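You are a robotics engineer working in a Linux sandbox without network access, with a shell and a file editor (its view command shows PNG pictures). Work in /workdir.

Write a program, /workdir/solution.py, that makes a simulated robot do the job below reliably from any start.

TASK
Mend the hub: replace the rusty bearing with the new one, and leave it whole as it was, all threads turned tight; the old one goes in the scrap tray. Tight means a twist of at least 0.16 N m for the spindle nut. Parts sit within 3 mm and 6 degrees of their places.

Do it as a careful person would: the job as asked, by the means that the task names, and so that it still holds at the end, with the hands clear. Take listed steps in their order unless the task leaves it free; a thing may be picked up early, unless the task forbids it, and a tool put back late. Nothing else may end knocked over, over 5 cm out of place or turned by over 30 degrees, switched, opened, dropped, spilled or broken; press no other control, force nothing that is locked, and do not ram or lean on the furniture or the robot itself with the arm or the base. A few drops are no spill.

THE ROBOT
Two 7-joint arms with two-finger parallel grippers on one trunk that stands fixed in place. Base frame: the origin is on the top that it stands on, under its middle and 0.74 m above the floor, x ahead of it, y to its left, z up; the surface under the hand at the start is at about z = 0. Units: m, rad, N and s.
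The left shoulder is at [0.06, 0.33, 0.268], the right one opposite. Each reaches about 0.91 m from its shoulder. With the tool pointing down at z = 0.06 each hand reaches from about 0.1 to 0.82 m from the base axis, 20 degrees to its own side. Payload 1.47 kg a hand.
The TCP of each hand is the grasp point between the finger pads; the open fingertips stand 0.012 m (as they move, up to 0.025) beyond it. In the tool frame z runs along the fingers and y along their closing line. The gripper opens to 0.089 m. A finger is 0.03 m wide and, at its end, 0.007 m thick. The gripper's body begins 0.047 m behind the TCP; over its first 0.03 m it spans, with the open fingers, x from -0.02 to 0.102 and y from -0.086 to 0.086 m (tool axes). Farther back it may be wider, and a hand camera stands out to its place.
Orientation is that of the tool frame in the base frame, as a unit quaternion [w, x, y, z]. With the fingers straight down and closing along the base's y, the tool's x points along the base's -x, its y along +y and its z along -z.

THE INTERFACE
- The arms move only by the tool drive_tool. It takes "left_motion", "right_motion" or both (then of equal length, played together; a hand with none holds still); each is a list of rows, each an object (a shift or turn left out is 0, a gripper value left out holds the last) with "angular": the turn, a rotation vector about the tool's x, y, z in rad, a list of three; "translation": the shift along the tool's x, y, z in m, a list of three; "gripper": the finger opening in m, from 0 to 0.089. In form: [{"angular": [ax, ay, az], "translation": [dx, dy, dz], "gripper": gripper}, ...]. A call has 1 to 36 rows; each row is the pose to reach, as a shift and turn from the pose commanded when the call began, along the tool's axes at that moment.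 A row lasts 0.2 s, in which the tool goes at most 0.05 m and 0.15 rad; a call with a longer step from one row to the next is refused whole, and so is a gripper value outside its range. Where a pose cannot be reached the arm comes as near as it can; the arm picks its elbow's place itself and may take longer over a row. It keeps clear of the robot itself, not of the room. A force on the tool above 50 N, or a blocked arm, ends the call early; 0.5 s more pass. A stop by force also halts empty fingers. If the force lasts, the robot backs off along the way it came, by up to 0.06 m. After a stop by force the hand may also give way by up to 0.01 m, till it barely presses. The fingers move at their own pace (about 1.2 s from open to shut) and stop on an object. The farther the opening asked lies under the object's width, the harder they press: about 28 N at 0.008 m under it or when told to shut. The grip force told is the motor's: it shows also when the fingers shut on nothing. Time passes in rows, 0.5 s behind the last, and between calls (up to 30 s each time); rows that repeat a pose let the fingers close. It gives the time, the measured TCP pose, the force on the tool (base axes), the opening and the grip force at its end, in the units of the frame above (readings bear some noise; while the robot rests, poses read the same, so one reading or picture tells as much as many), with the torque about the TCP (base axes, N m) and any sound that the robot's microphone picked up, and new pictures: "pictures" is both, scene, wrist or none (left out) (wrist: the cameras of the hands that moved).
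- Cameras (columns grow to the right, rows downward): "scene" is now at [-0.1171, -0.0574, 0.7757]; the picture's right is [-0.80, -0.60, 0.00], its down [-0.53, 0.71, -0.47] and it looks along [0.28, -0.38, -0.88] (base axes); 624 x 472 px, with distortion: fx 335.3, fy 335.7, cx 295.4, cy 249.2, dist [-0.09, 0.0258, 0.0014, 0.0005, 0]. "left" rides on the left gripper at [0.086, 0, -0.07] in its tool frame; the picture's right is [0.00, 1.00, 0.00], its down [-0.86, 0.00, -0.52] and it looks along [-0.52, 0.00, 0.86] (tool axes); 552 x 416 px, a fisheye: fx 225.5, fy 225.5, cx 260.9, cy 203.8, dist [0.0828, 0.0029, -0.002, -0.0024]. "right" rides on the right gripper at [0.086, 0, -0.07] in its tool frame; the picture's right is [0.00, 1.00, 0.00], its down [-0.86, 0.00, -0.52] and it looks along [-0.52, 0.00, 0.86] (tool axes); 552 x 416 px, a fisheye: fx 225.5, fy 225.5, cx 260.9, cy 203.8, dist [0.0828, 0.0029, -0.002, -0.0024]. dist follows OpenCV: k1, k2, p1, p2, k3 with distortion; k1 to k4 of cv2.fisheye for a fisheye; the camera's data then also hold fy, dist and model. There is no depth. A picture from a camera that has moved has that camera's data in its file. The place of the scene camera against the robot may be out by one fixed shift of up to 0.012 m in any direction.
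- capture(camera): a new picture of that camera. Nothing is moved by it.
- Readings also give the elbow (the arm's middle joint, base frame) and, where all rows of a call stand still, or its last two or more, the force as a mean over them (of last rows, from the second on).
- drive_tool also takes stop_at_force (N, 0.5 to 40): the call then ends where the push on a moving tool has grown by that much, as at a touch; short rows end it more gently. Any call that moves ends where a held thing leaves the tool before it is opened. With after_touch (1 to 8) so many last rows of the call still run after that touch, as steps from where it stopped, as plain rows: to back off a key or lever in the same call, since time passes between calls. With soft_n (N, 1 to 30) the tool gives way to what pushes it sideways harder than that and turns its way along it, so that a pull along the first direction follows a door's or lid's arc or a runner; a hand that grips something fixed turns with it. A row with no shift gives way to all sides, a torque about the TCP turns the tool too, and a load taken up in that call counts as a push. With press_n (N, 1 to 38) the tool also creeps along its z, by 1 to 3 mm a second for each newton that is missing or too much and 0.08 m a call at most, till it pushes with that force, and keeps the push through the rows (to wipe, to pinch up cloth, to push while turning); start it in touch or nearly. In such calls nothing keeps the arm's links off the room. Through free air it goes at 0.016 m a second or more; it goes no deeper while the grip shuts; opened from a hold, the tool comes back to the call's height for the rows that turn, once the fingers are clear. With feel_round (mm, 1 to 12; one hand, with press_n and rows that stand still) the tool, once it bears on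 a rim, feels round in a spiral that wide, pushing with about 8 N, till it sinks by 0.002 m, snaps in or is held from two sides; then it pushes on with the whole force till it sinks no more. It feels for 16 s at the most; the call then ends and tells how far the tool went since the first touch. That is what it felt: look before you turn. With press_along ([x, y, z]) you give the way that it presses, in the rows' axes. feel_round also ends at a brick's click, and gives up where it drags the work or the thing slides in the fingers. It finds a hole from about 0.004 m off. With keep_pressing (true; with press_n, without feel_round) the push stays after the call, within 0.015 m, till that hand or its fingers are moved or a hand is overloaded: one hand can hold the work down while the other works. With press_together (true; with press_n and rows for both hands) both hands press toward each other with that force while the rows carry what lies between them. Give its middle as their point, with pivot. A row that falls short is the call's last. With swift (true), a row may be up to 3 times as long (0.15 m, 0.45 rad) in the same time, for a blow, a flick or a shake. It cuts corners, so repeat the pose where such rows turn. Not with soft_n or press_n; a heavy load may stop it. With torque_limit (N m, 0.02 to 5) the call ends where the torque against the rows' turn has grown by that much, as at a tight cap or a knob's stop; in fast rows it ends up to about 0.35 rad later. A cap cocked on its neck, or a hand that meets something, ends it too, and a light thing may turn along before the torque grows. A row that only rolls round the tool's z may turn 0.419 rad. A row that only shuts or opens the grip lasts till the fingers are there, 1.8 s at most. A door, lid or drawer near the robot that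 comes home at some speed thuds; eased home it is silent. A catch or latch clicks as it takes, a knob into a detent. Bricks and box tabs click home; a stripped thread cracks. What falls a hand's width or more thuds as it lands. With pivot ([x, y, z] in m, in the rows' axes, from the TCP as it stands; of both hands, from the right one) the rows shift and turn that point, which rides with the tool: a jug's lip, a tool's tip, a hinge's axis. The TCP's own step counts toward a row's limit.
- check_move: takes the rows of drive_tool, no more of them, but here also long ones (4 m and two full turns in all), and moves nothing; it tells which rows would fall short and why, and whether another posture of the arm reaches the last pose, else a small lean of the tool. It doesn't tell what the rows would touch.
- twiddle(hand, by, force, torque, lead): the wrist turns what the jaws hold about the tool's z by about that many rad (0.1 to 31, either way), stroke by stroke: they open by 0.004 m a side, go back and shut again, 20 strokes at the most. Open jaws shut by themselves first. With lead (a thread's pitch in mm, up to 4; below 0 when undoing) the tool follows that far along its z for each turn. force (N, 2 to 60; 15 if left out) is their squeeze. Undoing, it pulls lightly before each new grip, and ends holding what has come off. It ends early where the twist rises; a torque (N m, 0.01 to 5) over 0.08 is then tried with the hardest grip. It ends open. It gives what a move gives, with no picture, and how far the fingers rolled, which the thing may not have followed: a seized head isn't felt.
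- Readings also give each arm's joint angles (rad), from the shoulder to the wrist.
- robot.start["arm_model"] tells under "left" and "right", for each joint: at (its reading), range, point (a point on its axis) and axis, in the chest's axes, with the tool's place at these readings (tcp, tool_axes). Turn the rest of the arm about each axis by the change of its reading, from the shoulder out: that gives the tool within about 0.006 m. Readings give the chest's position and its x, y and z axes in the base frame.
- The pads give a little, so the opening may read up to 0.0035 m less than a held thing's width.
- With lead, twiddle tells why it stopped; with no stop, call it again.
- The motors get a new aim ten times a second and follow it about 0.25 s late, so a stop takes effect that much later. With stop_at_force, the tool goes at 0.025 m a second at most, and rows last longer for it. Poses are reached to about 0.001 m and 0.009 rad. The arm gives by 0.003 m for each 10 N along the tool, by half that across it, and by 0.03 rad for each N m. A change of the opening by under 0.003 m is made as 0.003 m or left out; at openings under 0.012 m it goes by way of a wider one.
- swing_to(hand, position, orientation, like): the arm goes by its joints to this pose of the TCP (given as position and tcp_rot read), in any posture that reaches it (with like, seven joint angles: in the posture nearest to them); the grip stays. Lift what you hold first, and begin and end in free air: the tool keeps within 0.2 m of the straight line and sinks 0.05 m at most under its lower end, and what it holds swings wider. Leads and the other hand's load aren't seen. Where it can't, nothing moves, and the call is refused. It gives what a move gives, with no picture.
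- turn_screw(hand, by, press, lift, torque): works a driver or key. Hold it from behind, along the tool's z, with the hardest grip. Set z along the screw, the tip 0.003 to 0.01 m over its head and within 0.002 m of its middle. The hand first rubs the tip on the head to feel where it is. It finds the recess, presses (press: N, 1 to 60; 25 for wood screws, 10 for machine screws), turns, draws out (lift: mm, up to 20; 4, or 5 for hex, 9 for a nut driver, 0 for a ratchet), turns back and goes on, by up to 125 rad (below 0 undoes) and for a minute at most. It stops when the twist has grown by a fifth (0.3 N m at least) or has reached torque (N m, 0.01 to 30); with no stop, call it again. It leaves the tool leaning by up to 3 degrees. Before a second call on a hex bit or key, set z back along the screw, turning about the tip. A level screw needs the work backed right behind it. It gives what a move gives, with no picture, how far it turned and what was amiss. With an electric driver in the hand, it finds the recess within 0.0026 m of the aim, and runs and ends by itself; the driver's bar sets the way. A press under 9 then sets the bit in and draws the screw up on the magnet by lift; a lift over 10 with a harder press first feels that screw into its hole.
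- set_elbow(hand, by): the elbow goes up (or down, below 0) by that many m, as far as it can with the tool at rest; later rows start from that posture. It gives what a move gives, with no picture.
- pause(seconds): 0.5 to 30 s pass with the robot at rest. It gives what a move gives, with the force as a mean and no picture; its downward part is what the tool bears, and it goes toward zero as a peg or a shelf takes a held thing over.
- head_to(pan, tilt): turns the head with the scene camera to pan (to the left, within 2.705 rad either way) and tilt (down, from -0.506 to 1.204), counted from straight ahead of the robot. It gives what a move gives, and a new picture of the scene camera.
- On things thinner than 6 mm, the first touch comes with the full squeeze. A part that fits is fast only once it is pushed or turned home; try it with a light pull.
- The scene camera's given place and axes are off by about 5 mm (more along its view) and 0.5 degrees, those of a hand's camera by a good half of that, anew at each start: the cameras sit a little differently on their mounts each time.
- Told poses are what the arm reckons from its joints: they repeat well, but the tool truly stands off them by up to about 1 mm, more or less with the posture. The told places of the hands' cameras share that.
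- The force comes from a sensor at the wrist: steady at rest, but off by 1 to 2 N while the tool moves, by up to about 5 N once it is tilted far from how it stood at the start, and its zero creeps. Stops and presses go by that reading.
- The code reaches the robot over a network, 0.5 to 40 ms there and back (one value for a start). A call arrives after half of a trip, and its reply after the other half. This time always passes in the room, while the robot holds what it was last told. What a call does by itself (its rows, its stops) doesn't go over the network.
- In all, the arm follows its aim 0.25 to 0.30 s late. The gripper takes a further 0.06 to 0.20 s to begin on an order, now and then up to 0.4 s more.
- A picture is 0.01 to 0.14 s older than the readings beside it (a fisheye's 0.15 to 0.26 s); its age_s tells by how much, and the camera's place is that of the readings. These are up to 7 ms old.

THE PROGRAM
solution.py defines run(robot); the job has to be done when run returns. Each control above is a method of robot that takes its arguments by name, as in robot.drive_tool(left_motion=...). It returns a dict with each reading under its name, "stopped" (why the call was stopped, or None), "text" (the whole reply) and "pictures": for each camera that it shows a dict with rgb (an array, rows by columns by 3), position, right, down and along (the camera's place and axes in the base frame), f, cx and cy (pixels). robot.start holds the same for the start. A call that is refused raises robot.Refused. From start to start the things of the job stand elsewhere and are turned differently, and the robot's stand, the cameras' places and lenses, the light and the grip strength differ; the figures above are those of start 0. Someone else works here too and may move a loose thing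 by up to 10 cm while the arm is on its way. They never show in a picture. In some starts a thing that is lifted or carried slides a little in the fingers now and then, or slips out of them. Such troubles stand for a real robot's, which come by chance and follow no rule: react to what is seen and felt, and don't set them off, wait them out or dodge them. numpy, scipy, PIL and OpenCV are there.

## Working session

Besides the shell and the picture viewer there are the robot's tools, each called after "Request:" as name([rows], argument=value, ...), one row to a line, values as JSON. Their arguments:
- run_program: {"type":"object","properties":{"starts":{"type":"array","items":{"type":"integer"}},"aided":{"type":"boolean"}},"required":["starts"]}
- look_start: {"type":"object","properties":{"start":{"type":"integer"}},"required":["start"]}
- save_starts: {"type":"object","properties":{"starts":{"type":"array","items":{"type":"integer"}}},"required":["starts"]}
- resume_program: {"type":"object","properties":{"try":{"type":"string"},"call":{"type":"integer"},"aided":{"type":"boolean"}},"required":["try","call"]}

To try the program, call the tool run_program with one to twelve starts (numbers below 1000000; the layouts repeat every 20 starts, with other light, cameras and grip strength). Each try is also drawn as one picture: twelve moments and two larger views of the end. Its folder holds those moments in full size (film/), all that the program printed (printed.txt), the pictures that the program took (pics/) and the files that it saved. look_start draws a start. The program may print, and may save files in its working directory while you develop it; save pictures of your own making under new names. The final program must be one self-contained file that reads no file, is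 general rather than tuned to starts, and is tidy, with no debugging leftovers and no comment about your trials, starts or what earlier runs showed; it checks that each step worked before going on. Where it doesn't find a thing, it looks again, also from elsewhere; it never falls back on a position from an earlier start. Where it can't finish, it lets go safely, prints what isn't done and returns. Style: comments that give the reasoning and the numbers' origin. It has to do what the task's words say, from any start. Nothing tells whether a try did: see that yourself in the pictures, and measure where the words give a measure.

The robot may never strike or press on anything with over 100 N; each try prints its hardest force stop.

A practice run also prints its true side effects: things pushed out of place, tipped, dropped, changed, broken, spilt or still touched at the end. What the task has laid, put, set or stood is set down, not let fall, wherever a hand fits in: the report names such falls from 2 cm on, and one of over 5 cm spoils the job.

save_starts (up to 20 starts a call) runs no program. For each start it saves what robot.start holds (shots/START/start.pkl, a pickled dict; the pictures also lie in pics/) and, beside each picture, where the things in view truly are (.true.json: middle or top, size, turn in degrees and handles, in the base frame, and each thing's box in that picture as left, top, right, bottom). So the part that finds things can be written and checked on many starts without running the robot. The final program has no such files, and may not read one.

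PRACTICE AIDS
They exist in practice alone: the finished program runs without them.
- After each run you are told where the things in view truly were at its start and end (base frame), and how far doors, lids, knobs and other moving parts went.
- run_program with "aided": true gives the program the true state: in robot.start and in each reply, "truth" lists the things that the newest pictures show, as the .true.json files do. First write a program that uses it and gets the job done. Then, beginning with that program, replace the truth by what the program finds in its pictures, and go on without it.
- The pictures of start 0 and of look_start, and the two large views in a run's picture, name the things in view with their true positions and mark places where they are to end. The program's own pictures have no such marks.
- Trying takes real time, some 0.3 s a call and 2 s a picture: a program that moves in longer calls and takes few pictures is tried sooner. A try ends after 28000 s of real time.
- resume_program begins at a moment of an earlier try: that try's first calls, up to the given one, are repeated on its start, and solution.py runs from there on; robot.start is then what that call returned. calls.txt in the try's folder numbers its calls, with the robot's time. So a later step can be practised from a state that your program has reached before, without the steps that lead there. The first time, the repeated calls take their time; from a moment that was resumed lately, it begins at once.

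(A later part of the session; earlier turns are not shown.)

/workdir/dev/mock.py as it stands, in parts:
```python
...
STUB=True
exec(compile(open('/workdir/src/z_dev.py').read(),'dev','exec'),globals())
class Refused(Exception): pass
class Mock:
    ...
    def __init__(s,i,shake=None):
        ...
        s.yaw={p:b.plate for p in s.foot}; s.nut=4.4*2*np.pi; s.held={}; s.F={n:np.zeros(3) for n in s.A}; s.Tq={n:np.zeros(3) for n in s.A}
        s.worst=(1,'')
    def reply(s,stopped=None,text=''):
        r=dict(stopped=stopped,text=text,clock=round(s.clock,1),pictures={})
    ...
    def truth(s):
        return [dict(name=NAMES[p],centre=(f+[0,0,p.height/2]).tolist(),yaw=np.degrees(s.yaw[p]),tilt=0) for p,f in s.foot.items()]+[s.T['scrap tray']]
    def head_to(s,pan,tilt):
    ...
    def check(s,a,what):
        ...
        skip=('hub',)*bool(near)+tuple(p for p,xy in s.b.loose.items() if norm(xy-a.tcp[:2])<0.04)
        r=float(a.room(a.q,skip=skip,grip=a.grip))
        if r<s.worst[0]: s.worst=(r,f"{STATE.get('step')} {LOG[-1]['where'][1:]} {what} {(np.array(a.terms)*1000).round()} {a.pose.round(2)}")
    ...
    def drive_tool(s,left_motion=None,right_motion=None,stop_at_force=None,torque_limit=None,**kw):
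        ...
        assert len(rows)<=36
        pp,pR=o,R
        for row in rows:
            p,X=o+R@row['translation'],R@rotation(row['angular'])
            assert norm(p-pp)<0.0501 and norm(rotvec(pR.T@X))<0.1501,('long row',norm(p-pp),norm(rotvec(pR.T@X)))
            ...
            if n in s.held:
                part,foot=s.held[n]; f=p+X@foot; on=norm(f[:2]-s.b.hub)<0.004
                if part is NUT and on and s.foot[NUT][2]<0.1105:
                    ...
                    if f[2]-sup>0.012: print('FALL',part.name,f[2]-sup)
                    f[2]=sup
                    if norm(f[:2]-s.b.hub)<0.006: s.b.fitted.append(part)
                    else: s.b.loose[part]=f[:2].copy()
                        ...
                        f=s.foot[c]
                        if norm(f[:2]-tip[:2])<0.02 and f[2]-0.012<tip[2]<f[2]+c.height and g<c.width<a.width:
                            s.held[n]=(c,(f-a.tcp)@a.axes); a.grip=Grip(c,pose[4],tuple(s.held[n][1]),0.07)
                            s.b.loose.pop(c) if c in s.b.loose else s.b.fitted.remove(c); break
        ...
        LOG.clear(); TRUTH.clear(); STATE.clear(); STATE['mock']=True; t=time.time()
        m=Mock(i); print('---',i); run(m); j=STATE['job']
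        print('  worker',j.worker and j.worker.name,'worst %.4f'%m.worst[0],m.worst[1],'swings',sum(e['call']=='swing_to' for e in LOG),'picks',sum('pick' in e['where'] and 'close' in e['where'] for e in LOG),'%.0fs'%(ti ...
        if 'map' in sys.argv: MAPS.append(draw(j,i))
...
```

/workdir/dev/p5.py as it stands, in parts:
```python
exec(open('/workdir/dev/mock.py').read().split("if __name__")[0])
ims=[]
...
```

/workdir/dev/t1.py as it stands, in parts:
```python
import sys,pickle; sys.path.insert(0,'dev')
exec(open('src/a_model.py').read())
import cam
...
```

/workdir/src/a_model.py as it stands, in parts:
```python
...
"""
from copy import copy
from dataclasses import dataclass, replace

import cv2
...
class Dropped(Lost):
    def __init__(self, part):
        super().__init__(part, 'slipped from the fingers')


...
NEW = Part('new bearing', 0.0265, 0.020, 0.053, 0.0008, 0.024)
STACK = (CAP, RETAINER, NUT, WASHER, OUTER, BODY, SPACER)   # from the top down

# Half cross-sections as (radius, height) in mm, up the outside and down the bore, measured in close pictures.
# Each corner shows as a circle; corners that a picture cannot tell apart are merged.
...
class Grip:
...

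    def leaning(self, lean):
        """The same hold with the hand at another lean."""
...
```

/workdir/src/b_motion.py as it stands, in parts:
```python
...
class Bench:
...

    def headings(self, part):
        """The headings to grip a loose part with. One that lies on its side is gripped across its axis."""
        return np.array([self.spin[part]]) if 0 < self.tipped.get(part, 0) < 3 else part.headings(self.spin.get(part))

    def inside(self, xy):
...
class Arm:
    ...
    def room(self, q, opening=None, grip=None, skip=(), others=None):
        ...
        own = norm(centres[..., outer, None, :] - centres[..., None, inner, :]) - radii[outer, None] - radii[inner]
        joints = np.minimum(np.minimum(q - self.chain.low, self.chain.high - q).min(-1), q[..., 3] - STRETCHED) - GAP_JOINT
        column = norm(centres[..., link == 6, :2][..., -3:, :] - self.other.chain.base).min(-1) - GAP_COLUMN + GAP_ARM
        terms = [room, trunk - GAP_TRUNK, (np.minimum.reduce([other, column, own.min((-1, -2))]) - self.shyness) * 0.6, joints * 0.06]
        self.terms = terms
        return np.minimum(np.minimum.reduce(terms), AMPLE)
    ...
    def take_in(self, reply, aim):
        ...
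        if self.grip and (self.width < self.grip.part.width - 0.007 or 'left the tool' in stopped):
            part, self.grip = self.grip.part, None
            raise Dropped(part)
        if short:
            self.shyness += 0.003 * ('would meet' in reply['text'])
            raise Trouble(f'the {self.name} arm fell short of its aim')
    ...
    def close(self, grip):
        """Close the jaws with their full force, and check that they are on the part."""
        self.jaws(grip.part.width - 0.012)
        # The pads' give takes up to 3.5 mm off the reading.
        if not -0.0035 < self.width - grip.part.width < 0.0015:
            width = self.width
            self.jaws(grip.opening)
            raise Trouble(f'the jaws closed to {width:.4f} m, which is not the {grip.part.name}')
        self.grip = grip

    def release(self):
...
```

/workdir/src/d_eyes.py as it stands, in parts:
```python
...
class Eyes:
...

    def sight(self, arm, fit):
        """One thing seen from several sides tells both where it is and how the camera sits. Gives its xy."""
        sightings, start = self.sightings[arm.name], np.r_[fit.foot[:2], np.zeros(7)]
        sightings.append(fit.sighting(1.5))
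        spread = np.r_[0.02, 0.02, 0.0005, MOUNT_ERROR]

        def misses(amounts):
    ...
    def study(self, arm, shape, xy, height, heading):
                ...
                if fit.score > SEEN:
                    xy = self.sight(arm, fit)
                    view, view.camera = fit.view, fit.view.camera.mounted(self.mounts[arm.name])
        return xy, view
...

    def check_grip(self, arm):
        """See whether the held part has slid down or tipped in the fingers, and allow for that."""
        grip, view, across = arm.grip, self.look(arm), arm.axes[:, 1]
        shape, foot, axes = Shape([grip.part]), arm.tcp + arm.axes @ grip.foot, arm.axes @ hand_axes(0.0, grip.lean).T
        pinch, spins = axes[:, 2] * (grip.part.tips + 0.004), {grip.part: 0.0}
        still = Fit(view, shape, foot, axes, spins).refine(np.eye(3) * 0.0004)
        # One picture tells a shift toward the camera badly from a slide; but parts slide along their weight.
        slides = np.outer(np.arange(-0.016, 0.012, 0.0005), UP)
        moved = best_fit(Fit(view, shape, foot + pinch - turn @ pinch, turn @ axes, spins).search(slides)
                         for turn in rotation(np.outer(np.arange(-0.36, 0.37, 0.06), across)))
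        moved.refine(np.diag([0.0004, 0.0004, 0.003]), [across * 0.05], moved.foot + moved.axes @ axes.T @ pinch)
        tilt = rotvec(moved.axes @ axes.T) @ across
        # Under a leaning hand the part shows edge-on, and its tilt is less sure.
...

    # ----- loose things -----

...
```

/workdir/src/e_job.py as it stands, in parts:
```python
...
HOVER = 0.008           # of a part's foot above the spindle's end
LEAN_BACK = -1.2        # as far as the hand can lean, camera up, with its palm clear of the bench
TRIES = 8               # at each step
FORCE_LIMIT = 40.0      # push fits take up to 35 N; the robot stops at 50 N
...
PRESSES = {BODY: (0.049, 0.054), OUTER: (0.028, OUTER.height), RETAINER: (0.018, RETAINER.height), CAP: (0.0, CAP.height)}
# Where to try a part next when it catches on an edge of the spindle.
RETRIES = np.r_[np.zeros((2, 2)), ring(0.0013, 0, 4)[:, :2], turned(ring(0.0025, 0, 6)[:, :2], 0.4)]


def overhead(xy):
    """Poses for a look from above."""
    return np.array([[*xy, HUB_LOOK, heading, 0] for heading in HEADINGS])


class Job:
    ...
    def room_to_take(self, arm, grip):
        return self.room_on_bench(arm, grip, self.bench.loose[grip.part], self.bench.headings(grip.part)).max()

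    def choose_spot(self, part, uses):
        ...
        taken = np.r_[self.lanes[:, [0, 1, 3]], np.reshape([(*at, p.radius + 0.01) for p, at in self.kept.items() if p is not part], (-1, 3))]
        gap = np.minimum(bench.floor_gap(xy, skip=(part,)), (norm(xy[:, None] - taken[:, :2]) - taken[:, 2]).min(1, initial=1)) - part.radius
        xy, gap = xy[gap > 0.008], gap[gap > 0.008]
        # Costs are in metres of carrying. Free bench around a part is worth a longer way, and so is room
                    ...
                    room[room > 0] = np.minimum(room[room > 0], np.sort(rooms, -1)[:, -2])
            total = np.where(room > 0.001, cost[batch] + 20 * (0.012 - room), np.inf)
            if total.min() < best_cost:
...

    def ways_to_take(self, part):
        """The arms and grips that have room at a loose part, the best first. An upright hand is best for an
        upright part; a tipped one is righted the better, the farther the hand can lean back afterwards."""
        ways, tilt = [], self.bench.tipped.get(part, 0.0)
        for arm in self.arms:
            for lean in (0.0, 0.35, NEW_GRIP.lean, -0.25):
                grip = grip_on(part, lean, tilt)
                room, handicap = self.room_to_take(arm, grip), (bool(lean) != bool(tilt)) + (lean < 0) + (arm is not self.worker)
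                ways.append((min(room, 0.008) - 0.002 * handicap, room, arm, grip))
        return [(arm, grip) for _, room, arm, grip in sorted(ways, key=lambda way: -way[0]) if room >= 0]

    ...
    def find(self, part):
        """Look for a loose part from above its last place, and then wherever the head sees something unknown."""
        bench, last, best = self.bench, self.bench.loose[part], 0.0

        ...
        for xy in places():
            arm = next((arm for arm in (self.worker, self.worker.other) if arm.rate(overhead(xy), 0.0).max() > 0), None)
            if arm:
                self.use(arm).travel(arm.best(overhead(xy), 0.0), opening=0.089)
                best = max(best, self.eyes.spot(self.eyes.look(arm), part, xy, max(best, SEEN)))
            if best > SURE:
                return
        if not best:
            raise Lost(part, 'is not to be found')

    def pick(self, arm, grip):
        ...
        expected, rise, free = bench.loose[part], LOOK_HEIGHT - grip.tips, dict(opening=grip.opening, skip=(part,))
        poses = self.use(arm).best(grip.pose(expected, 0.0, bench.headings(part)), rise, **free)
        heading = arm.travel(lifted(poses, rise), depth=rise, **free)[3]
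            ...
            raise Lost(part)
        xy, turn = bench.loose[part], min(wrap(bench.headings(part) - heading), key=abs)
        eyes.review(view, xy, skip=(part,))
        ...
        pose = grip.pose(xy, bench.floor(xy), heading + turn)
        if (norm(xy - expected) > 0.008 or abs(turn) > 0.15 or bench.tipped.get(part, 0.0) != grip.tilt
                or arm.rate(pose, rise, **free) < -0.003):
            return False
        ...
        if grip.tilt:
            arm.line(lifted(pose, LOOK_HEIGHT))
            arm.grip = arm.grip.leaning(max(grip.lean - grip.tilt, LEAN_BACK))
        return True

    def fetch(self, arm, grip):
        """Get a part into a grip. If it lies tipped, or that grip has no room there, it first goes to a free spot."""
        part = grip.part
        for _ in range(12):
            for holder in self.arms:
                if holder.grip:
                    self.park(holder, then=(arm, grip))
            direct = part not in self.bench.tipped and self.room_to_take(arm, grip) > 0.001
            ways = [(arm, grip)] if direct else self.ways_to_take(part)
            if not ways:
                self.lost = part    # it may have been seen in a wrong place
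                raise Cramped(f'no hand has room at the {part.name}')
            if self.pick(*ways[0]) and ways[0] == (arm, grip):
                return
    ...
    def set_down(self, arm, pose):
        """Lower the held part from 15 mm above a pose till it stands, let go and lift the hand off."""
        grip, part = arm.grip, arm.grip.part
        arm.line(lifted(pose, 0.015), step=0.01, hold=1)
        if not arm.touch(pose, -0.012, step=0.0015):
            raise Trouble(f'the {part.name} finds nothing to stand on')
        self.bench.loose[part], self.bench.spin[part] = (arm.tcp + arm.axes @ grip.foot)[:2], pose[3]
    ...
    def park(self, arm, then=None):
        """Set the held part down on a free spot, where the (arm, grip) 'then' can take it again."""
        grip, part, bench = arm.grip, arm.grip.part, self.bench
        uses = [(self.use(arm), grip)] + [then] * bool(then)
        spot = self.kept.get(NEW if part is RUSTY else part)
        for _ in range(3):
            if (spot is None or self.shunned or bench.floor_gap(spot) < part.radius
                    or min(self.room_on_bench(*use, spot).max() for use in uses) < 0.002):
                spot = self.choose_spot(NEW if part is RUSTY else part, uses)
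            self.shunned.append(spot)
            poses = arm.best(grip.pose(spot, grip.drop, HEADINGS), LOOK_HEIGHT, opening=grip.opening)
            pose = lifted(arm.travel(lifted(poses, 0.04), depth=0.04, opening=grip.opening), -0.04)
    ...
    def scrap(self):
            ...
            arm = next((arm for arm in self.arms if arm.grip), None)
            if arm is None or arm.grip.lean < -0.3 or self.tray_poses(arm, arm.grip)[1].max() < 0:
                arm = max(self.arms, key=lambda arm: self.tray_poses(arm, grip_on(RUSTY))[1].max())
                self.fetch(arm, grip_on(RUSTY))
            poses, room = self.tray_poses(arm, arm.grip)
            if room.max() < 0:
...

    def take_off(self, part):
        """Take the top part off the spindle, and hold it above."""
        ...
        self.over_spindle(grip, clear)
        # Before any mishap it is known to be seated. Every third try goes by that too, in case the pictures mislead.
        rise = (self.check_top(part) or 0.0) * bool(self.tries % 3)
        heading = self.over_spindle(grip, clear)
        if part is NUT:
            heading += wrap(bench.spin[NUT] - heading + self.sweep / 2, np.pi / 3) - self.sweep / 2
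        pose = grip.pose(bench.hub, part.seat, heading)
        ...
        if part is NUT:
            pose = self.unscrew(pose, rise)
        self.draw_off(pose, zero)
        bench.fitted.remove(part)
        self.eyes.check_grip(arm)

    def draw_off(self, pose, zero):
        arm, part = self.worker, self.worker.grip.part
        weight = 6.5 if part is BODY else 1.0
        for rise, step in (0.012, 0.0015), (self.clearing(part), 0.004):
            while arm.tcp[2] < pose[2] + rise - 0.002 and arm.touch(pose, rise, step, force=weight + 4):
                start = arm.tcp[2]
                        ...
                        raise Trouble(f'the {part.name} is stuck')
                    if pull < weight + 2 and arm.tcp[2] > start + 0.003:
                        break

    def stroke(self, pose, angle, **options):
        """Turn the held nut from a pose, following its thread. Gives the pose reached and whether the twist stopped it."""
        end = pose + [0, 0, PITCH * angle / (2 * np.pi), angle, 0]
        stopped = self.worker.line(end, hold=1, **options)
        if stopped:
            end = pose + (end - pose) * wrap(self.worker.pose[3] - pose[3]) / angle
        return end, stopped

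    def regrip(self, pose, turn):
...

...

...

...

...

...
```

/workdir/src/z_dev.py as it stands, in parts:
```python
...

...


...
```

```bash
cd /workdir && cat > /tmp/q1.py <<'E'
exec(open('/workdir/dev/st.py').read())
j,L=state_at('035_start114',591)
b=j.bench
print(b.hub,b.loose,b.tipped,[ (a.name,a.grip) for a in j.arms], j.worker.name)
a=j.worker
print(a.chain.low,a.chain.high)
g=a.grip
for lean in (-1.2,-1.0,-0.8,-0.6,-0.4):
    gg=g.leaning(lean)
    out=[]
    for r in (0.3,0.4,0.5,0.6,0.7,0.8):
        xy=a.chain.base+r*unit(0.0)
        poses=gg.pose(xy,gg.drop,np.array([0.,0.8,1.57,2.4,3.14]))
        q,miss=a.chain.posture(poses)
        a.room(q,opening=gg.opening,skip=(gg.part,),others=a.other.body(a.other.rests[0]))
        T=np.array(a.terms)
        out.append(' '.join(('X' if m>0.0005 else 'btoj'[t.argmin()] if t.min()<0 else '.') for m,t in zip(miss,T.T)))
    print(lean,round(gg.drop,4),' | '.join(out))
gg=g.leaning(-1.2)
q,miss=a.chain.posture(gg.pose(a.chain.base+[0.6,0],gg.drop,np.array([0.,0.8,1.57])))
print(q,miss)
E
python3 /tmp/q1.py
```

```text
[ 0.195 -0.164] {Part(name='rusty bearing', radius=0.0265, height=0.02, width=0.053, tips=0.0008, seat=0.024, fold=0): array([ 0.422, -0.373])} {} [('left', Grip(part=Part(name='grease cap', radius=0.028, height=0.056, width=0.056, tips=0.008, seat=0.074, fold=0), lean=-1.2, foot=(-0.02089435826751585, 0.0, 0.03404350815368047), opening=0.07, tilt=0.0)), ('right', None)] left
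[-3.054 -2.025 -3.054 -0.052 -3.054 -1.658 -3.054] [3.054 2.059 3.054 3.159 3.054 3.107 3.054]
-1.2 0.0 X X b b X | X b b b X | b b b X X | b b b X X | b b X X X | b b X X X
-1.0 0.0 X b b b X | b b b b X | b b b b X | b b b X X | b b X X X | b b X X X
-0.8 0.0 X j b b X | b b b b X | b b b b X | b b b X X | b b X X X | b b X X X
-0.6 0.0 X j . b X | b b b b X | b b b b X | b b b X X | b b b X X | b b X X X
-0.4 0.0 X j . b X | b b b b X | b b b b X | b b b b X | b b b X X | b X X X X
[[ 0.     0.942  0.     2.278  0.    -1.278  0.   ]
 [ 0.927  0.833 -0.682  2.015 -1.553  0.652  2.735]
 [ 0.59   1.163 -0.318  1.18  -0.775  1.471  2.301]] [0. 0. 0.]
```

```bash
cd /workdir && cat > /tmp/q1.py <<'E'
exec(open('/workdir/dev/st.py').read())
j,L=state_at('035_start114',591)
b=j.bench
print(b.leaflet,b.tray,b.normals,b.edges,b.fence)
a=j.worker
g=a.grip
sp=np.arange(-0.7,0.9,0.06)
xy=np.stack(np.meshgrid(sp[::-1],sp[::-1],indexing='ij'),-1)
free=b.floor_gap(xy)>0.036
rows=[]
for lean in (-1.2,-0.8,0.0):
    gg=g.leaning(lean) if lean else grip_on(CAP)
    R=np.full(free.shape,-2.)
    R[free]=j.room_on_bench(a,gg,xy[free],HEADINGS[::2]).max(-1)
    rows.append([''.join(' ' if b.inside(p)<0 else '#' if r==-2 else 'x' if r==-1 else '-' if r<0 else str(min(9,int(r*1000))) for r,p in zip(row,P)) for row,P in zip(R,xy)])
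for r in zip(*rows):
    if ''.join(r).strip(): print(' | '.join(r))
gg=g.leaning(-1.2)
h=hand_spheres(gg.opening); z=(h[:,:3]-gg.foot)@hand_axes(0.,-1.2)[2]-h[:,3]; print(z.round(3))
E
python3 /tmp/q1.py
```

```text
[ 0.358 -0.09   0.908] [ 0.422 -0.373  1.155] [[ 0.707  0.707]
 [-0.707  0.707]
 [-0.707 -0.707]
 [ 0.707 -0.707]] [0.562 0.371 0.29  0.884] [0.562 0.571 0.49  1.084]
                #xxx#       |                 #xxx#       |                 #xxx#      
               #-1xxx#      |                #2-xxx#      |                #xxxxx#     
              #----xxx#     |               #442-xxx#     |               #xxxxxxx#    
             #------xxx#    |              #4-----xxx#    |              #-xxxxxxxx#   
            #--###---xxx#   |             #4-###---xxx#   |             #-5###xxxxxx#  
           #--#####---xxx#  |            #4-#####99-xxx#  |            #09#####xxxxxx# 
          #--######-##xxxx# |           #49######8##xxxx# |           #79######x##xxxx#
         #6-######-####xxxx |          #49######9####xxxx |          #99######9####xxxx
        #2--######-####xxxx |         #420######9####xxxx |         #999######9####xxxx
       #---#######---#--xx# |        #41-#######-89#8xxx# |        #--0#######99-#xxxx#
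      #----########-----x#  |       #30--########29999x#  |       #-xx-########99xxxx# 
     #-------#######----#   |      #40-----#######9990#   |      #-xxxxx-#######0xxx#  
    #---###-----######-#    |     #30-###-0---######-#    |     #-xx###xx-95######x#   
     #-####--###-######     |      #0####-1###-######     |      #x####xx###0######    
      #x###--####--###      |       #-###--####7-###      |       #x###xx####--###     
       ###x--####--##       |        ###--0####9-##       |        ###xx-####--##      
        #----0##-90#        |         #-0--1##-0-#        |         #xxx--##---#       
         #---16999#         |          #2--38896#         |          #--48----#        
          #--3793#          |           #2-3899#          |           #899---#         
           #-15-#           |            #7389#           |            #990-#          
            #--#            |             #97#            |             #99#           
             ##             |              ##             |              ##            
[0.012 0.022 0.032 0.016 0.031 0.022 0.029 0.038 0.034 0.035 0.012 0.022 0.032 0.016 0.031 0.022 0.029 0.038 0.034 0.035 0.034 0.042 0.122 0.111]
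```

```bash
cd /workdir && cp -r src /tmp/src_035 && cat > /tmp/fix1.py <<'E'
exec(open('/workdir/dev/sub.py').read())
sub('src/a_model.py',
("""STACK = (CAP, RETAINER, NUT, WASHER, OUTER, BODY, SPACER)   # from the top down
""","""STACK = (CAP, RETAINER, NUT, WASHER, OUTER, BODY, SPACER)   # from the top down
REVERSIBLE = (NUT, WASHER, SPACER)                          # alike at both ends
"""))
sub('src/b_motion.py',
('''    def headings(self, part):
        """The headings to grip a loose part with. One that lies on its side is gripped across its axis."""
        return np.array([self.spin[part]]) if 0 < self.tipped.get(part, 0) < 3 else part.headings(self.spin.get(part))
''','''    def headings(self, grip):
        """The headings that a grip on a loose part can have. One that lies on its side is gripped across its axis."""
        part = grip.part
        if 0 < abs(grip.tilt) < 3:
            return self.spin[part] + np.pi * np.array([0, 1] if part in REVERSIBLE else [grip.tilt < 0])
        return part.headings(self.spin.get(part))
'''),
('''        joints = np.minimum(np.minimum(q - self.chain.low, self.chain.high - q).min(-1), q[..., 3] - STRETCHED) - GAP_JOINT
''','''        joints = np.minimum(np.minimum(q - self.chain.low, self.chain.high - q).min(-1), q[..., 3] - STRETCHED)
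'''),
('''        terms = [room, trunk - GAP_TRUNK, (np.minimum.reduce([other, column, own.min((-1, -2))]) - self.shyness) * 0.6, joints * 0.06]
''','''        # Daring costs little here: the controller itself keeps the robot's links apart, by falling short.
        arms, share = np.minimum.reduce([other, column, own.min((-1, -2))]), 1 - self.bench.daring * 0.8
        terms = [room, trunk - GAP_TRUNK * share, (arms - self.shyness + GAP_TRUNK * (1 - share)) * 0.6,
                 (joints - GAP_JOINT * share) * 0.06]
'''),
('''        self.jaws(grip.part.width - 0.012)
        # The pads' give takes up to 3.5 mm off the reading.
        if not -0.0035 < self.width - grip.part.width < 0.0015:
            width = self.width
            self.jaws(grip.opening)
            raise Trouble(f'the jaws closed to {width:.4f} m, which is not the {grip.part.name}')
        self.grip = grip
''','''        part = grip.part
        self.jaws(part.width - 0.012)
        # The pads' give takes up to 3.5 mm off the reading. A nut on its side is taken across its corners.
        missed = self.width < part.width - 0.0035
        if missed or self.width > (2 * part.radius if part is NUT and grip.tilt else part.width) + 0.0015:
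            self.jaws(grip.opening)
            raise Lost(part, 'is not between the jaws') if missed else Trouble(f'the jaws do not close on the {part.name}')
        self.grip = grip
'''))
sub('src/d_eyes.py',
('''    def sight(self, arm, fit):
        """One thing seen from several sides tells both where it is and how the camera sits. Gives its xy."""
        sightings, start = self.sightings[arm.name], np.r_[fit.foot[:2], np.zeros(7)]
        sightings.append(fit.sighting(1.5))
        spread = np.r_[0.02, 0.02, 0.0005, MOUNT_ERROR]
''','''    def calibrate(self, arm, xy, doubt):
        """One thing seen from several sides tells both how the camera sits and where it is, which was
        taken to be xy give or take 'doubt'. Gives its xy."""
        sightings, start = self.sightings[arm.name], np.r_[xy, np.zeros(7)]
        spread = np.r_[doubt, doubt, 0.0005, MOUNT_ERROR]
'''),
('''                    xy = self.sight(arm, fit)
''','''                    self.sightings[arm.name].append(fit.sighting(1.5))
                    xy = self.calibrate(arm, fit.foot[:2], 0.02)
'''))
s=open('src/d_eyes.py').read()
a=s.index('    def check_grip'); b=s.index('    # ----- loose things')
s=s[:a]+'''    def check_grip(self, arm):
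        """See whether the held part has slid in the fingers, and allow for that. One picture tells a shift
        toward the camera badly from a slide; but parts slide straight down, along their weight."""
        grip, view = arm.grip, self.look(arm)
        foot, axes = arm.tcp + arm.axes @ grip.foot, arm.axes @ hand_axes(0.0, grip.lean).T
        still, slid = (Fit(view, Shape([grip.part]), foot, axes, {grip.part: 0.0}) for _ in range(2))
        still.refine(np.eye(3) * 0.0004)
        slid.search(np.outer(np.arange(0, grip.depth, 0.0005), -UP)).refine(np.eye(3) * 0.0004)
        if slid.score > max(still.score + 0.04, SEEN) and foot[2] - slid.foot[2] > 0.003:
            arm.grip = grip.slid((foot[2] - slid.foot[2]))

'''.replace('((foot[2] - slid.foot[2]))','(foot[2] - slid.foot[2])')+s[b:]
open('src/d_eyes.py','w').write(s)
sub('src/a_model.py',
('''    def leaning(self, lean):''','''    def slid(self, down):
        return replace(self, foot=tuple(self.foot - down * UP @ hand_axes(0.0, self.lean)))

    def leaning(self, lean):'''))
sub('src/e_job.py',
('''LEAN_BACK = -1.2        # as far as the hand can lean, camera up, with its palm clear of the bench
''','''LEANS = np.linspace(-1.2, NEW_GRIP.lean, 11)    # that keep the palm and the camera clear of the bench
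'''),
('''# Where to try a part next when it catches on an edge of the spindle.
RETRIES = np.r_[np.zeros((2, 2)), ring(0.0013, 0, 4)[:, :2], turned(ring(0.0025, 0, 6)[:, :2], 0.4)]


def overhead(xy):
    """Poses for a look from above."""
    return np.array([[*xy, HUB_LOOK, heading, 0] for heading in HEADINGS])
''','''# Where to try a part next when it catches on an edge of the spindle, in mm along the heading and across it.
# Across it the jaws have centred the part.
RETRIES = np.array([(0, 0), (0, 0), (1.2, 0), (-1.2, 0), (0, 1), (0, -1), (2.4, 0), (-2.4, 0), (1.2, 1), (-1.2, -1),
                    (1.2, -1), (-1.2, 1), (3.6, 0), (-3.6, 0)]) / 1000
# How far above its seat a part may come to rest while it is held: the nut on its thread, the snap fits on
# their beads, the hub body on the bearing's rib. Each includes what a slide in the fingers may add unseen.
RESTS = {NUT: 0.0095, RETAINER: 0.005, CAP: 0.006, BODY: 0.014}


def overhead(xy, back=0.0):
    """Poses for a look from above, or from farther back."""
    return np.array([[*(xy - back * unit(heading)), HUB_LOOK, heading, 0] for heading in HEADINGS])
'''),
('''self.bench.loose[grip.part], self.bench.headings(grip.part)).max()''','''self.bench.loose[grip.part], self.bench.headings(grip)).max()'''),
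('''cost[batch] + 20 * (0.012 - room), np.inf)''','''cost[batch] + 0.0015 * (1 / np.maximum(room, 0.001) - 1 / 0.012), np.inf)'''),
('''        upright part; a tipped one is righted the better, the farther the hand can lean back afterwards."""
        ways, tilt = [], self.bench.tipped.get(part, 0.0)
        for arm in self.arms:
            for lean in (0.0, 0.35, NEW_GRIP.lean, -0.25):
                grip = grip_on(part, lean, tilt)
                room, handicap = self.room_to_take(arm, grip), (bool(lean) != bool(tilt)) + (lean < 0) + (arm is not self.worker)
                ways.append((min(room, 0.008) - 0.002 * handicap, room, arm, grip))
''','''        upright part; a tipped one is righted the better, the farther the hand can lean the other way afterwards."""
        ways, tipped = [], self.bench.tipped.get(part, 0.0)
        for arm, lean, tilt in product(self.arms, (0.0, 0.35, NEW_GRIP.lean, -0.25), {tipped, -tipped}):
            grip = grip_on(part, lean, tilt)
            handicap = -2 * abs(lean - LEANS[0 if tilt > 0 else -1]) if tilt else bool(lean) + (lean < 0)
            room = self.room_to_take(arm, grip)
            ways.append((min(room, 0.008) - 0.002 * (handicap + (arm is not self.worker)), room, arm, grip))
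'''),
('''        """Look for a loose part from above its last place, and then wherever the head sees something unknown."""
''','''        """Look for a lost part from above its last place, then wherever the head sees something unknown,
        and last on the spindle, where one ring is easily taken for another."""
'''),
('''            arm = next((arm for arm in (self.worker, self.worker.other) if arm.rate(overhead(xy), 0.0).max() > 0), None)
            if arm:
                self.use(arm).travel(arm.best(overhead(xy), 0.0), opening=0.089)
                best = max(best, self.eyes.spot(self.eyes.look(arm), part, xy, max(best, SEEN)))
            if best > SURE:
                return
        if not best:
''','''            for back, arm in product((0.0, 0.06, -0.07, 0.12), (self.worker, self.worker.other)):
                if arm.rate(overhead(xy, back), 0.0).max() > 0.002:
                    with suppress(Cramped):
                        self.use(arm).travel(arm.best(overhead(xy, back), 0.0), opening=0.089)
                        best = max(best, self.eyes.spot(self.eyes.look(arm), part, xy, max(best, SEEN)))
                        break
            if best > SURE:
                return
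        if norm(last - bench.hub) < 0.04 and self.check_top(part) is not None:
            bench.place(part, None)
        elif not best:
'''),
('''grip.pose(expected, 0.0, bench.headings(part))''','''grip.pose(expected, 0.0, bench.headings(grip))'''),
('''min(wrap(bench.headings(part) - heading), key=abs)''','''min(wrap(bench.headings(grip) - heading), key=abs)'''),
('''bench.tipped.get(part, 0.0) != grip.tilt
''','''bench.tipped.get(part, 0.0) != abs(grip.tilt)
'''),
('''            arm.line(lifted(pose, LOOK_HEIGHT))
            arm.grip = arm.grip.leaning(max(grip.lean - grip.tilt, LEAN_BACK))
''','''            arm.line(lifted(pose, LOOK_HEIGHT))
'''),
('''        """Get a part into a grip. If it lies tipped, or that grip has no room there, it first goes to a free spot."""''',
'''        """Get a part into a grip. If it lies otherwise, or that grip has no room there, it first goes to a free spot."""'''),
('''            direct = part not in self.bench.tipped and self.room_to_take(arm, grip) > 0.001
''','''            direct = self.bench.tipped.get(part, 0.0) == grip.tilt and self.room_to_take(arm, grip) > 0.001
'''),
('''                self.lost = part    # it may have been seen in a wrong place
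                raise Cramped(f'no hand has room at the {part.name}')
''','''                # With nothing more to dare, it may have been seen in a wrong place.
                raise Cramped(f'no hand has room at the {part.name}') if self.bench.daring < DARING else Lost(part)
'''),
('''        """Lower the held part from 15 mm above a pose till it stands, let go and lift the hand off."""
        grip, part = arm.grip, arm.grip.part
        arm.line(lifted(pose, 0.015), step=0.01, hold=1)
        if not arm.touch(pose, -0.012, step=0.0015):
''','''        """Lower the held part to a pose till it stands, however it may have slid. Let go and lift the hand off."""
        grip, part = arm.grip, arm.grip.part
        arm.line(lifted(pose, np.clip(grip.depth, 0.015, 0.04)), step=0.01, hold=1)
        if not arm.touch(pose, -0.014, step=0.0016):
'''),
('''        grip, part, bench = arm.grip, arm.grip.part, self.bench
        uses = [(self.use(arm), grip)] + [then] * bool(then)
        spot = self.kept.get(NEW if part is RUSTY else part)
        for _ in range(3):
            if (spot is None or self.shunned or bench.floor_gap(spot) < part.radius
                    or min(self.room_on_bench(*use, spot).max() for use in uses) < 0.002):
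                spot = self.choose_spot(NEW if part is RUSTY else part, uses)
            self.shunned.append(spot)
''','''        part, bench = self.use(arm).grip.part, self.bench
        for _ in range(3):
            grip, spot = self.choose_parking(arm, then)
            arm.grip = grip
            self.shunned.append(spot)
'''),
('''    def ways_to_take(self, part):''','''    def choose_parking(self, arm, then):
        """The grip with which to set the held part down, and the spot. A tipped part is turned as near
        upright as there is room for: from within about 40 degrees it falls onto its foot when let go."""
        grips, owner = [arm.grip], NEW if arm.grip.part is RUSTY else arm.grip.part     # the bearings share a spot
        if arm.grip.tilt:
            grips = sorted(map(arm.grip.leaning, LEANS), key=lambda grip: abs(grip.tilt))
        for grip in grips:
            uses, spot = [(arm, grip)] + [then] * bool(then), self.kept.get(owner)
            if (spot is not None and not self.shunned and self.bench.floor_gap(spot) > owner.radius
                    and min(self.room_on_bench(*use, spot).max() for use in uses) > 0.002):
                return grip, spot
            with suppress(Cramped):
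                return grip, self.choose_spot(owner, uses)
        raise Cramped(f'there is no free spot for the {arm.grip.part.name}')

    def ways_to_take(self, part):'''),
('''            if arm is None or arm.grip.lean < -0.3 or self.tray_poses(arm, arm.grip)[1].max() < 0:
                arm = max(self.arms, key=lambda arm: self.tray_poses(arm, grip_on(RUSTY))[1].max())
                self.fetch(arm, grip_on(RUSTY))
''','''            if arm is None or self.tray_poses(arm, arm.grip)[1].max() < 0:
                arm = max(self.arms, key=lambda arm: self.tray_poses(arm, grip_on(RUSTY))[1].max())
                self.fetch(arm, grip_on(RUSTY, tilt=bench.tipped.get(RUSTY, 0.0)))      # scrap may lie as it likes
'''),
('''        # Before any mishap it is known to be seated. Every third try goes by that too, in case the pictures mislead.
        rise = (self.check_top(part) or 0.0) * bool(self.tries % 3)
''','''        # Before any mishap it is known to be seated. Every third try goes by that too, in case the pictures mislead.
        rise = (self.check_top(part) or 0.0) * bool(self.tries % 3)
        if part is OUTER:
            rise = max(0.0, rise - 0.012)   # a deeper hold is a firmer one
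'''),
('''        arm, part = self.worker, self.worker.grip.part
        weight = 6.5 if part is BODY else 1.0
''','''        """Lift the held part clear of the spindle, pulling harder where it clings."""
        arm, grip, part = self.worker, self.worker.grip, self.worker.grip.part
        weight, regrips = 6.5 if part is BODY else 1.0, 3 * (part is OUTER)
'''),
('''                    if pull < weight + 2 and arm.tcp[2] > start + 0.003:
                        break
''','''                    if pull < weight + 2 and arm.tcp[2] > start + 0.003:
                        break
                    # So short a hold creeps from about 17 N on: take hold again before it is lost.
                    if regrips and pull > 17 and arm.tcp[2] > pose[2] + 0.004:
                        arm.ease(pose)
                        arm.release()
                        arm.line(pose, step=0.004, hold=1)
                        arm.close(grip)
                        regrips -= 1
                        break
'''),
('''        """Let go of the nut, turn the hand back and grip again."""
        arm, grip = self.worker, self.worker.grip
        arm.release()
        pose = pose + [0, 0, 0, turn, 0]
''','''        """Let go of the nut, turn the hand back and grip again. The side force that the nut had put on the
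        hand points to the spindle's axis, so the hand also moves that way, by two thirds of what it gave."""
        arm, grip, held = self.worker, self.worker.grip, self.worker.force
        arm.release()
        pose = pose + [*np.clip(0.0001 * (held - arm.force)[:2], -0.0007, 0.0007), 0, turn, 0]
'''),
('''            pose = self.unscrew(pose, rise)
''','''            pose = self.unscrew(pose, rise)
            bench.hub = pose[:2]    # as felt, which is surer than as seen
            self.eyes.calibrate(arm, bench.hub, 0.0002)
'''),
('''arm.grip.pose(bench.hub + shift, part.seat, heading)''','''arm.grip.pose(bench.hub + turned(shift, heading), part.seat, heading)'''),
('''            arm.grip = replace(arm.grip, foot=tuple(arm.grip.foot + (pose[2] - arm.tcp[2]) * UP @ arm.axes))
''','''            arm.grip = arm.grip.slid(arm.tcp[2] - pose[2])
'''),
('''        arm, part, shifts = self.worker, self.worker.grip.part, 0
        # The nut comes to rest on its thread, the snap fits on their beads, the hub body on the bearing's rib.
        rest = {NUT: 0.007, RETAINER: 0.001, CAP: 0.001, BODY: 0.007}.get(part, 0.0) + 0.0025
        while arm.touch(pose, -0.005):
''','''        arm, part = self.worker, self.worker.grip.part
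        rest, shifts = RESTS.get(part, 0.0025), 0
        while arm.touch(pose, -0.012):
'''),
('''tip_reach(opening), self.home, 0])''','''tip_reach(opening), arm.pose[3], 0])'''),
('''        zero, home = arm.force, False
        if arm.touch(pose, -0.004):
''','''        zero, home = arm.force, False
        if there := arm.touch(pose, -0.004):
'''),
('''        if not home or abs(left) > 0.003:
''','''        if not there:
            raise Lost(part, 'is not on the spindle')
        if not home or abs(left) > 0.003:
'''),
('''        if part in PRESSES:
            self.press_home(part)
''','''        self.kept, self.lanes = {}, self.lanes[:0]      # the bearings are exchanged
        if part in PRESSES:
            self.press_home(part)
'''),
('''min(self.bench.daring + 0.3, 0.9)''','''min(self.bench.daring + 0.3, DARING)'''),
('''TRIES = 8 ''','''DARING = 0.85           # the most of the gaps that is ever given up
TRIES = 8 '''),
('''        if isinstance(trouble, Lost):
            self.lost = trouble.part
        if isinstance(trouble, Dropped):
            self.bench.fitted = [part for part in self.bench.fitted if part is not self.lost]
            self.bench.loose[self.lost], self.shunned = self.active.tcp[:2], []
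''','''        if isinstance(trouble, Lost):
            arm, part, self.shunned = self.active, trouble.part, []
            if isinstance(trouble, Dropped) and self.threaded(arm, trouble.grip):
                self.bench.place(part, None)
            else:
                self.lost = part
                self.bench.place(part, self.bench.loose.get(part, arm.tcp[:2]))
        if isinstance(trouble, Dropped):
            self.gape = trouble.grip.opening
'''),
('''        if arm.grip is None and self.lost and arm.width < self.lost.width:
            arm.jaws(self.lost.width + 0.012)
        if arm.grip and self.at_hub(arm) and arm.tcp[2] + (arm.axes @ arm.grip.foot)[2] < SPINDLE_TOP:
            bench.fitted = [part for part in bench.fitted if part is not arm.grip.part] + [arm.grip.part]
            arm.release()
''','''        if arm.grip and self.threaded(arm, arm.grip):
            bench.place(arm.grip.part, None)
            arm.release()
'''),
('''        bench, part = self.bench, self.lost
        if self.active:
            self.back_off()
        if part and norm(bench.loose[part] - bench.hub) < 0.04 and self.check_top(part) is not None:
            del bench.loose[part]
            bench.fitted.append(part)
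        elif part:
            self.find(part)
        self.lost = None
''','''        if self.active:
            self.back_off()
        if self.lost:
            self.find(self.lost)
            self.lost = None
'''),
('''    def take_off(self, part):''','''    def threaded(self, arm, grip):
        """Whether a part in that grip is round the spindle."""
        foot = arm.tcp + arm.axes @ grip.foot
        return norm(foot[:2] - self.bench.hub) < 0.01 and foot[2] < SPINDLE_TOP - 0.002

    def take_off(self, part):'''),
('''        if isinstance(trouble, Dropped):
            self.gape = trouble.grip.opening
''',''),
)
sub('src/a_model.py',
('''    def __init__(self, part):
        super().__init__(part, 'slipped from the fingers')
''','''    def __init__(self, grip):
        super().__init__(grip.part, 'slipped from the fingers')
        self.grip = grip
'''),
('''from copy import copy
from dataclasses import dataclass, replace
''','''from contextlib import suppress
from copy import copy
from dataclasses import dataclass, replace
from itertools import product
'''))
sub('src/b_motion.py',
('''            part, self.grip = self.grip.part, None
            raise Dropped(part)
''','''            grip = self.grip
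            self.release()
            raise Dropped(grip)
'''),
('''    def headings(self, grip):''','''    def place(self, part, xy):
        """Note that a part is loose at xy, or with None that it is the top one on the spindle."""
        self.fitted = [other for other in self.fitted if other is not part] + [part] * (xy is None)
        self.loose[part] = xy
        if xy is None:
            del self.loose[part]
            self.tipped.pop(part, None)

    def headings(self, grip):'''))
E
python3 /tmp/fix1.py && ./build.sh stub && python3 dev/grips.py '03[25]' | tail -5; grep -n "outer" runs/*035_start11[2-9]/printed.txt | head -20
```

```text
built stub
121 661 on  nut reta true dz -3.0 tilt 0 | -
121 962 on  nut reta true dz -3.4 tilt 3 | said dz -0.3 tilt 4
127 178 off outer be true dz -2.7 tilt 8 | said dz -0.5 tilt -4
131 180 off outer be true dz -3.1 tilt 1 | -
505
runs/035_start112/printed.txt:3:  187 grip outer bearing by [-2.1, -0.0, -0.4] -7 left ([-0.4, 0.2, 1.9], 7)
runs/035_start113/printed.txt:27:Giving up: the jaws closed to 0.0368 m, which is not the spindle nut. Not done: take off the spindle nut; take off the washer; take off the outer bearing; take off the hub body; take off the spacer; put the rusty bearing in the tray; fit the new bearing; fit the spacer; fit the hub body; fit the outer bearing; fit the washer; fit the spindle nut; fit the nut retainer; fit the grease cap.
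runs/035_start114/printed.txt:3:  180 grip outer bearing by [-2.1, 0.0, 1.7] -7 left ([2.9, -0.0, -0.0], 6)
runs/035_start115/printed.txt:2:Trying again: the outer bearing slipped from the fingers.
runs/035_start115/printed.txt:3:Trying again: the outer bearing slipped from the fingers.
runs/035_start115/printed.txt:4:  198 rise outer bearing 0.5 (3.0, 2)
runs/035_start115/printed.txt:5:  201 rise outer bearing 1.5 (3.0, 2)
runs/035_start115/printed.txt:6:  219 grip outer bearing by [-2.5, 0.0, -2.1] -8 left ([1.1, -0.4, 0.1], 8)
runs/035_start115/printed.txt:8:  282 spot outer bearing 0.0  ([-0.6, 0.8], 0)
runs/035_start116/printed.txt:2:Trying again: the outer bearing slipped from the fingers.
runs/035_start116/printed.txt:3:  183 rise outer bearing 6.0 (6.0, 2)
runs/035_start116/printed.txt:4:  186 rise outer bearing 7.0 (6.0, 2)
runs/035_start116/printed.txt:5:  189 rise outer bearing 6.5 (6.0, 2)
runs/035_start116/printed.txt:6:  192 rise outer bearing 7.0 (6.0, 2)
runs/035_start116/printed.txt:7:  208 grip outer bearing by [0.0, 0.0, 0.0] 0 left ([-0.7, -0.5, 2.4], 2)
runs/035_start116/printed.txt:17:Giving up: the left arm finds no clear way. Not done: fit the hub body; fit the outer bearing; fit the washer; fit the spindle nut; fit the nut retainer; fit the grease cap.
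runs/035_start117/printed.txt:2:  184 grip outer bearing by [-1.7, -0.0, 2.3] -5 left ([-0.0, 0.1, 0.3], 5)
runs/035_start118/printed.txt:4:Trying again: the outer bearing slipped from the fingers.
runs/035_start118/printed.txt:5:Trying again: the outer bearing slipped from the fingers.
runs/035_start118/printed.txt:6:  236 rise outer bearing 0.5 (3.0, 2)
```

```bash
cd /workdir && cat > /tmp/fix2.py <<'E'
exec(open('/workdir/dev/sub.py').read())
sub('src/e_job.py',
('''        gap = np.minimum(bench.floor_gap(xy, skip=(part,)), (norm(xy[:, None] - taken[:, :2]) - taken[:, 2]).min(1, initial=1)) - part.radius
''','''        gap = (norm(xy[:, None] - taken[:, :2]) - taken[:, 2]).min(1, initial=1)
        gap = np.minimum(gap, bench.floor_gap(xy, skip=(uses[0][1].part,))) - part.radius
'''),
('''        else:
            self.fetch(self.worker, grip_on(part))      # it was dropped, and may be in the way
''','''        elif not self.worker.grip:
            self.fetch(self.worker, grip_on(part))      # it was dropped, and may be in the way
'''))
sub('src/z_dev.py',
('''        self.bench.loose[part] = np.array(t['centre'][:2])
        self.bench.spin[part] = np.radians(t['yaw'] + 30 * (part is NUT))
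''','''        if norm(t['centre'][:2] - self.bench.hub) < 0.01:
            return 0.0
        self.bench.loose[part] = np.array(t['centre'][:2])
        self.bench.spin[part] = np.radians(t['yaw'] + 30 * (part is NUT and not t['tilt']))
'''),
('''_attempt, _run = Job.attempt, run
''','''_calibrate = Eyes.calibrate


def calibrate(self, arm, xy, doubt):
    if doubt < 0.001 and not STUB and (t := TRUTH.get(NAMES[BODY])):
        print('felt', mm(xy - t['centre'][:2]))
    return _calibrate(self, arm, xy, doubt) if self.sightings.get(arm.name) else xy


Eyes.calibrate = calibrate
_attempt, _run = Job.attempt, run
'''),
("return ('GRIP', v.part.name, v.lean, tuple(map(float, v.foot)), v.opening)","return ('GRIP', v.part.name, v.lean, tuple(map(float, v.foot)), v.opening, v.tilt)"))
sub('dev/mock.py',
('''        s.worst=(1,'')
''','''        s.worst=(1,''); s.ax={p:UP.copy() for p in s.foot}; s.rng=np.random.default_rng(shake); s.shake=shake; s.story=[]
    def tilt(s,p): return np.arccos(np.clip(s.ax[p][2],-1,1))
    def land(s,p,xy,lo,hi,gap):
        for _ in range(200):
            at=xy+s.rng.uniform(lo,hi)*unit(s.rng.uniform(0,7))
            if s.b.floor_gap(at,skip=(p,))>p.radius+gap: s.b.loose[p]=at; s.foot[p]=np.r_[at,0]; return True
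    def trouble(s,n):
        w=LOG[-1]['where']
        if s.shake is None: return
        if n in s.held and 'travel' in w and len(s.story)<5 and s.rng.random()<0.035:
            p=s.held[n][0]
            if s.land(p,s.foot[p][:2],0,0.12,-0.004):
                del s.held[n]; s.A[n].grip=None; s.A[n].width=max(0,p.width-0.012); t=np.radians(s.rng.choice([0]*(len(LYING[p])+1)+list(LYING[p]))) if p is not BODY else 0
                s.yaw[p]=s.rng.uniform(0,7); s.settle(p,np.r_[np.sin(t)*unit(s.yaw[p]),np.cos(t)]); s.story.append(f'drop {p.name.split()[-1] if "bear" not in p.name else p.name.split()[0]} {np.degrees(t):.0f}'); return True
        if 'pick' in w and 'travel' in w and len(s.story)<5 and s.b.loose and s.rng.random()<0.04:
            f=sys._getframe()
            while f.f_code.co_name!='pick': f=f.f_back
            p=f.f_locals['part']
            if p in s.b.loose and s.land(p,s.b.loose[p],0.05,0.1,0.01): s.story.append('move '+p.name)
    def settle(s,p,ax):
        t=np.degrees(np.arccos(np.clip(ax[2],-1,1))); sec=np.array(SECTIONS[p]); up=np.degrees(np.arctan2(sec[0,0],p.height*550))
        if p in REVERSIBLE and t>90: t=180-t; ax=-ax
        t=np.radians(0 if t<up else 180 if t>180-up-5 and 180 in LYING[p] else min([l for l in LYING[p] if l<180] or [0],key=lambda l:abs(l-t)))
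        if 0<t<3: s.yaw[p]=bearing_of(ax)
        s.ax[p]=np.r_[np.sin(t)*unit(s.yaw[p]),np.cos(t)]; s.b.tipped.pop(p,None)
        if t: s.b.tipped[p]=t
'''),
("centre=(f+[0,0,p.height/2]).tolist(),yaw=np.degrees(s.yaw[p]),tilt=0)","centre=(f+[0,0,p.height/2]).tolist(),yaw=np.degrees(s.yaw[p]),tilt=round(np.degrees(s.tilt(p))))"),
('''        pp,pR=o,R
        for row in rows:
''','''        pp,pR=o,R; when=s.rng.integers(len(rows))
        for k,row in enumerate(rows):
            if k==when and s.trouble(n): stopped='a held thing left the tool'; a.aim=a.tcp,a.axes; break
'''),
('''                part,foot=s.held[n]; f=p+X@foot; on''','''                part,mid,ax=s.held[n]; s.ax[part]=X@ax; foot=mid-part.middle(s.tilt(part))*UP@X; f=p+X@foot; on'''),
('''f[2]=sup
''','''f[2]=sup; s.settle(part,s.ax[part])
'''),
('''f[2]+c.height and''','''f[2]+2*c.middle(s.tilt(c))+0.002 and'''),
('''s.held[n]=(c,(f-a.tcp)@a.axes); a.grip=Grip(c,pose[4],tuple(s.held[n][1]),0.07)''','''s.held[n]=(c,(f+c.middle(s.tilt(c))*UP-a.tcp)@a.axes,s.ax[c]@a.axes); a.grip=Grip(c,pose[4],tuple((f-a.tcp)@a.axes),0.07); s.b.tipped.pop(c,None)'''),
('''        m=Mock(i); print('---',i); run(m); j=STATE['job']
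''','''        m=Mock(i%20,i if i>=20 else None); print('---',i); run(m); j=STATE['job']; print(m.story or '','OK' if m.b.fitted==[NEW,*STACK[::-1]] and all(m.tilt(p)<0.1 for p in m.b.fitted) else 'FAIL')
'''),
('''r=float(a.room(a.q,skip=skip,grip=a.grip))''','''r=float(a.room(a.q,skip=skip,grip=a.grip if a.grip and s.tilt(a.grip.part)<0.1 else None))'''))
E
python3 /tmp/fix2.py && cat > dev/mockall.sh <<'E'
export OMP_NUM_THREADS=1 OPENBLAS_NUM_THREADS=1; cd /workdir; A=${1:-0}; N=${2:-10}
(python3 dev/mock.py $(seq $A $((A+N-1))) > /tmp/a.txt 2>&1 &  python3 dev/mock.py $(seq $((A+N)) $((A+2*N-1))) > /tmp/b.txt 2>&1; wait); cat /tmp/a.txt /tmp/b.txt > /tmp/mock_$A.txt; cat /tmp/a.txt /tmp/b.txt | grep -v "^  off\|^The hub\|^calls\|slipped from" | sed "s/'attempt', //; s/step finish//; s/'//g; s/Not done.*//; s/Trying again: //; s/worst 0.*swings/swings/" | tr '\n' ' ' | sed 's/--- /\n/g' | cut -c1-420
E
cat dev/lib.py | head -12; ./build.sh stub && timeout 570 bash dev/mockall.sh 20 5
```

```text
import glob,pickle,json,sys
import numpy as np
src=''.join(open(f).read() for f in sorted(glob.glob('/workdir/src/[a-y]_*.py')))
exec(compile(src,'sol','exec'),globals())
def true_things(i):
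    th={}
    for f in glob.glob(f'/workdir/shots/{i}/pics/*.true.json'):
        for t in json.load(open(f))['things']:
            if 'centre' in t: th[t['name']]=t
            elif t['name'] not in th: th[t['name']]=dict(t,centre=t['top'])
    return th
class StartOnly:
built stub

20 [move hub body] OK   worker left swings 8 picks 8 18s 
21 [drop washer 0, move grease cap] OK   worker right worst -0.0026 strip washer [strip, fetch, pick, travel, drive] drive [ -3. 101.  37.  52.] [ 0.16  0.16  0.11 -0.    0.  ] swings 16 picks 9 29s 
22 [drop body 0] OK   worker left worst -0.0005 scrap [scrap, set_down, release, jaws, drive] drive [ -0. 108.  63.  19.] [ 0.29 -0.44  0.03  1.22  0.62] swings 11 picks 9 19s 
23 no hand has room at the spindle nut. no hand has room at the spindle nut. no hand has room at the spindle nut. the spindle nut is not where it was. the spindle nut is not where it was. the spindle nut is not where it was. Giving up: the spindle nut is not where it was.  [drop nut 90] FAIL   worker left swings 10 picks 0 9s 
24 [move spacer] OK   worker right swings 9 picks 8 19s 
25 [move outer bearing] OK   worker right swings 16 picks 8 19s 
26 [drop rusty 0, drop rusty 106, drop rusty 0, move grease cap] OK   worker left worst -0.0007 scrap [scrap, fetch, pick, travel, swing] swing [125.  41.  -1.  18.] [ 0.02  0.15  0.17 -0.9  -0.  ] swings 110 picks 23 47s 
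27 [drop outer 90] OK   worker left worst -0.0005 scrap [scrap, set_down, release, jaws, drive] drive [ -0. 170.  90.  34.] [ 0.27  0.14  0.03 -0.26  0.62] swings 30 picks 10 21s 
28  OK   worker left worst -0.0031 scrap [scrap, line, line_to, drive] drive [66. 71. 15. -3.] [ 0.27 -0.37  0.12  3.05  0.16] swings 17 picks 9 31s 
29 [drop cap 0] OK   worker left worst -0.0069 strip washer [strip, park, travel, swing] swing [ -7. 170.  74.  22.] [ 0.32  0.06  0.08 -1.55 -0.  ] swings 59 picks 10 28s 
```

```bash
cd /workdir && (nohup bash dev/mockall.sh 30 35 > /tmp/m30.txt 2>&1 &) ; python3 dev/log.py 035_start113 2>&1 | grep -n -i "left the tool\|slipp" | head; python3 dev/events.py '035' | grep "113\|114\|127"; cat runs/035_start113/printed.txt | cut -c1-150 | head -12
```

```text
113 
114 
127 
hub right [-0.8, 1.0]
  34 grip grease cap by [1.4, -0.0, 9.0] 7 left ([-1.9, -0.3, -7.4], 1)
Trying again: the spindle nut slipped from the fingers.
  188 spot spindle nut 0.56 1.57 ([-1.4, 0.7], 90)
  191 spot spindle nut 0.49 1.57 ([-1.2, 0.8], 90)
  194 spot spindle nut 0.47 1.57 ([-0.0, 0.5], 90)
Trying again: the jaws closed to 0.0368 m, which is not the spindle nut.
  203 spot spindle nut 0.47 1.57 ([0.4, 1.0], 90)
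Trying again: the jaws closed to 0.0368 m, which is not the spindle nut.
  212 spot spindle nut 0.44 1.57 ([-0.4, 0.6], 90)
  215 spot spindle nut 0.52 1.57 ([-1.9, 0.4], 90)
  218 spot spindle nut 0.47 1.57 ([-0.9, 0.7], 90)
```

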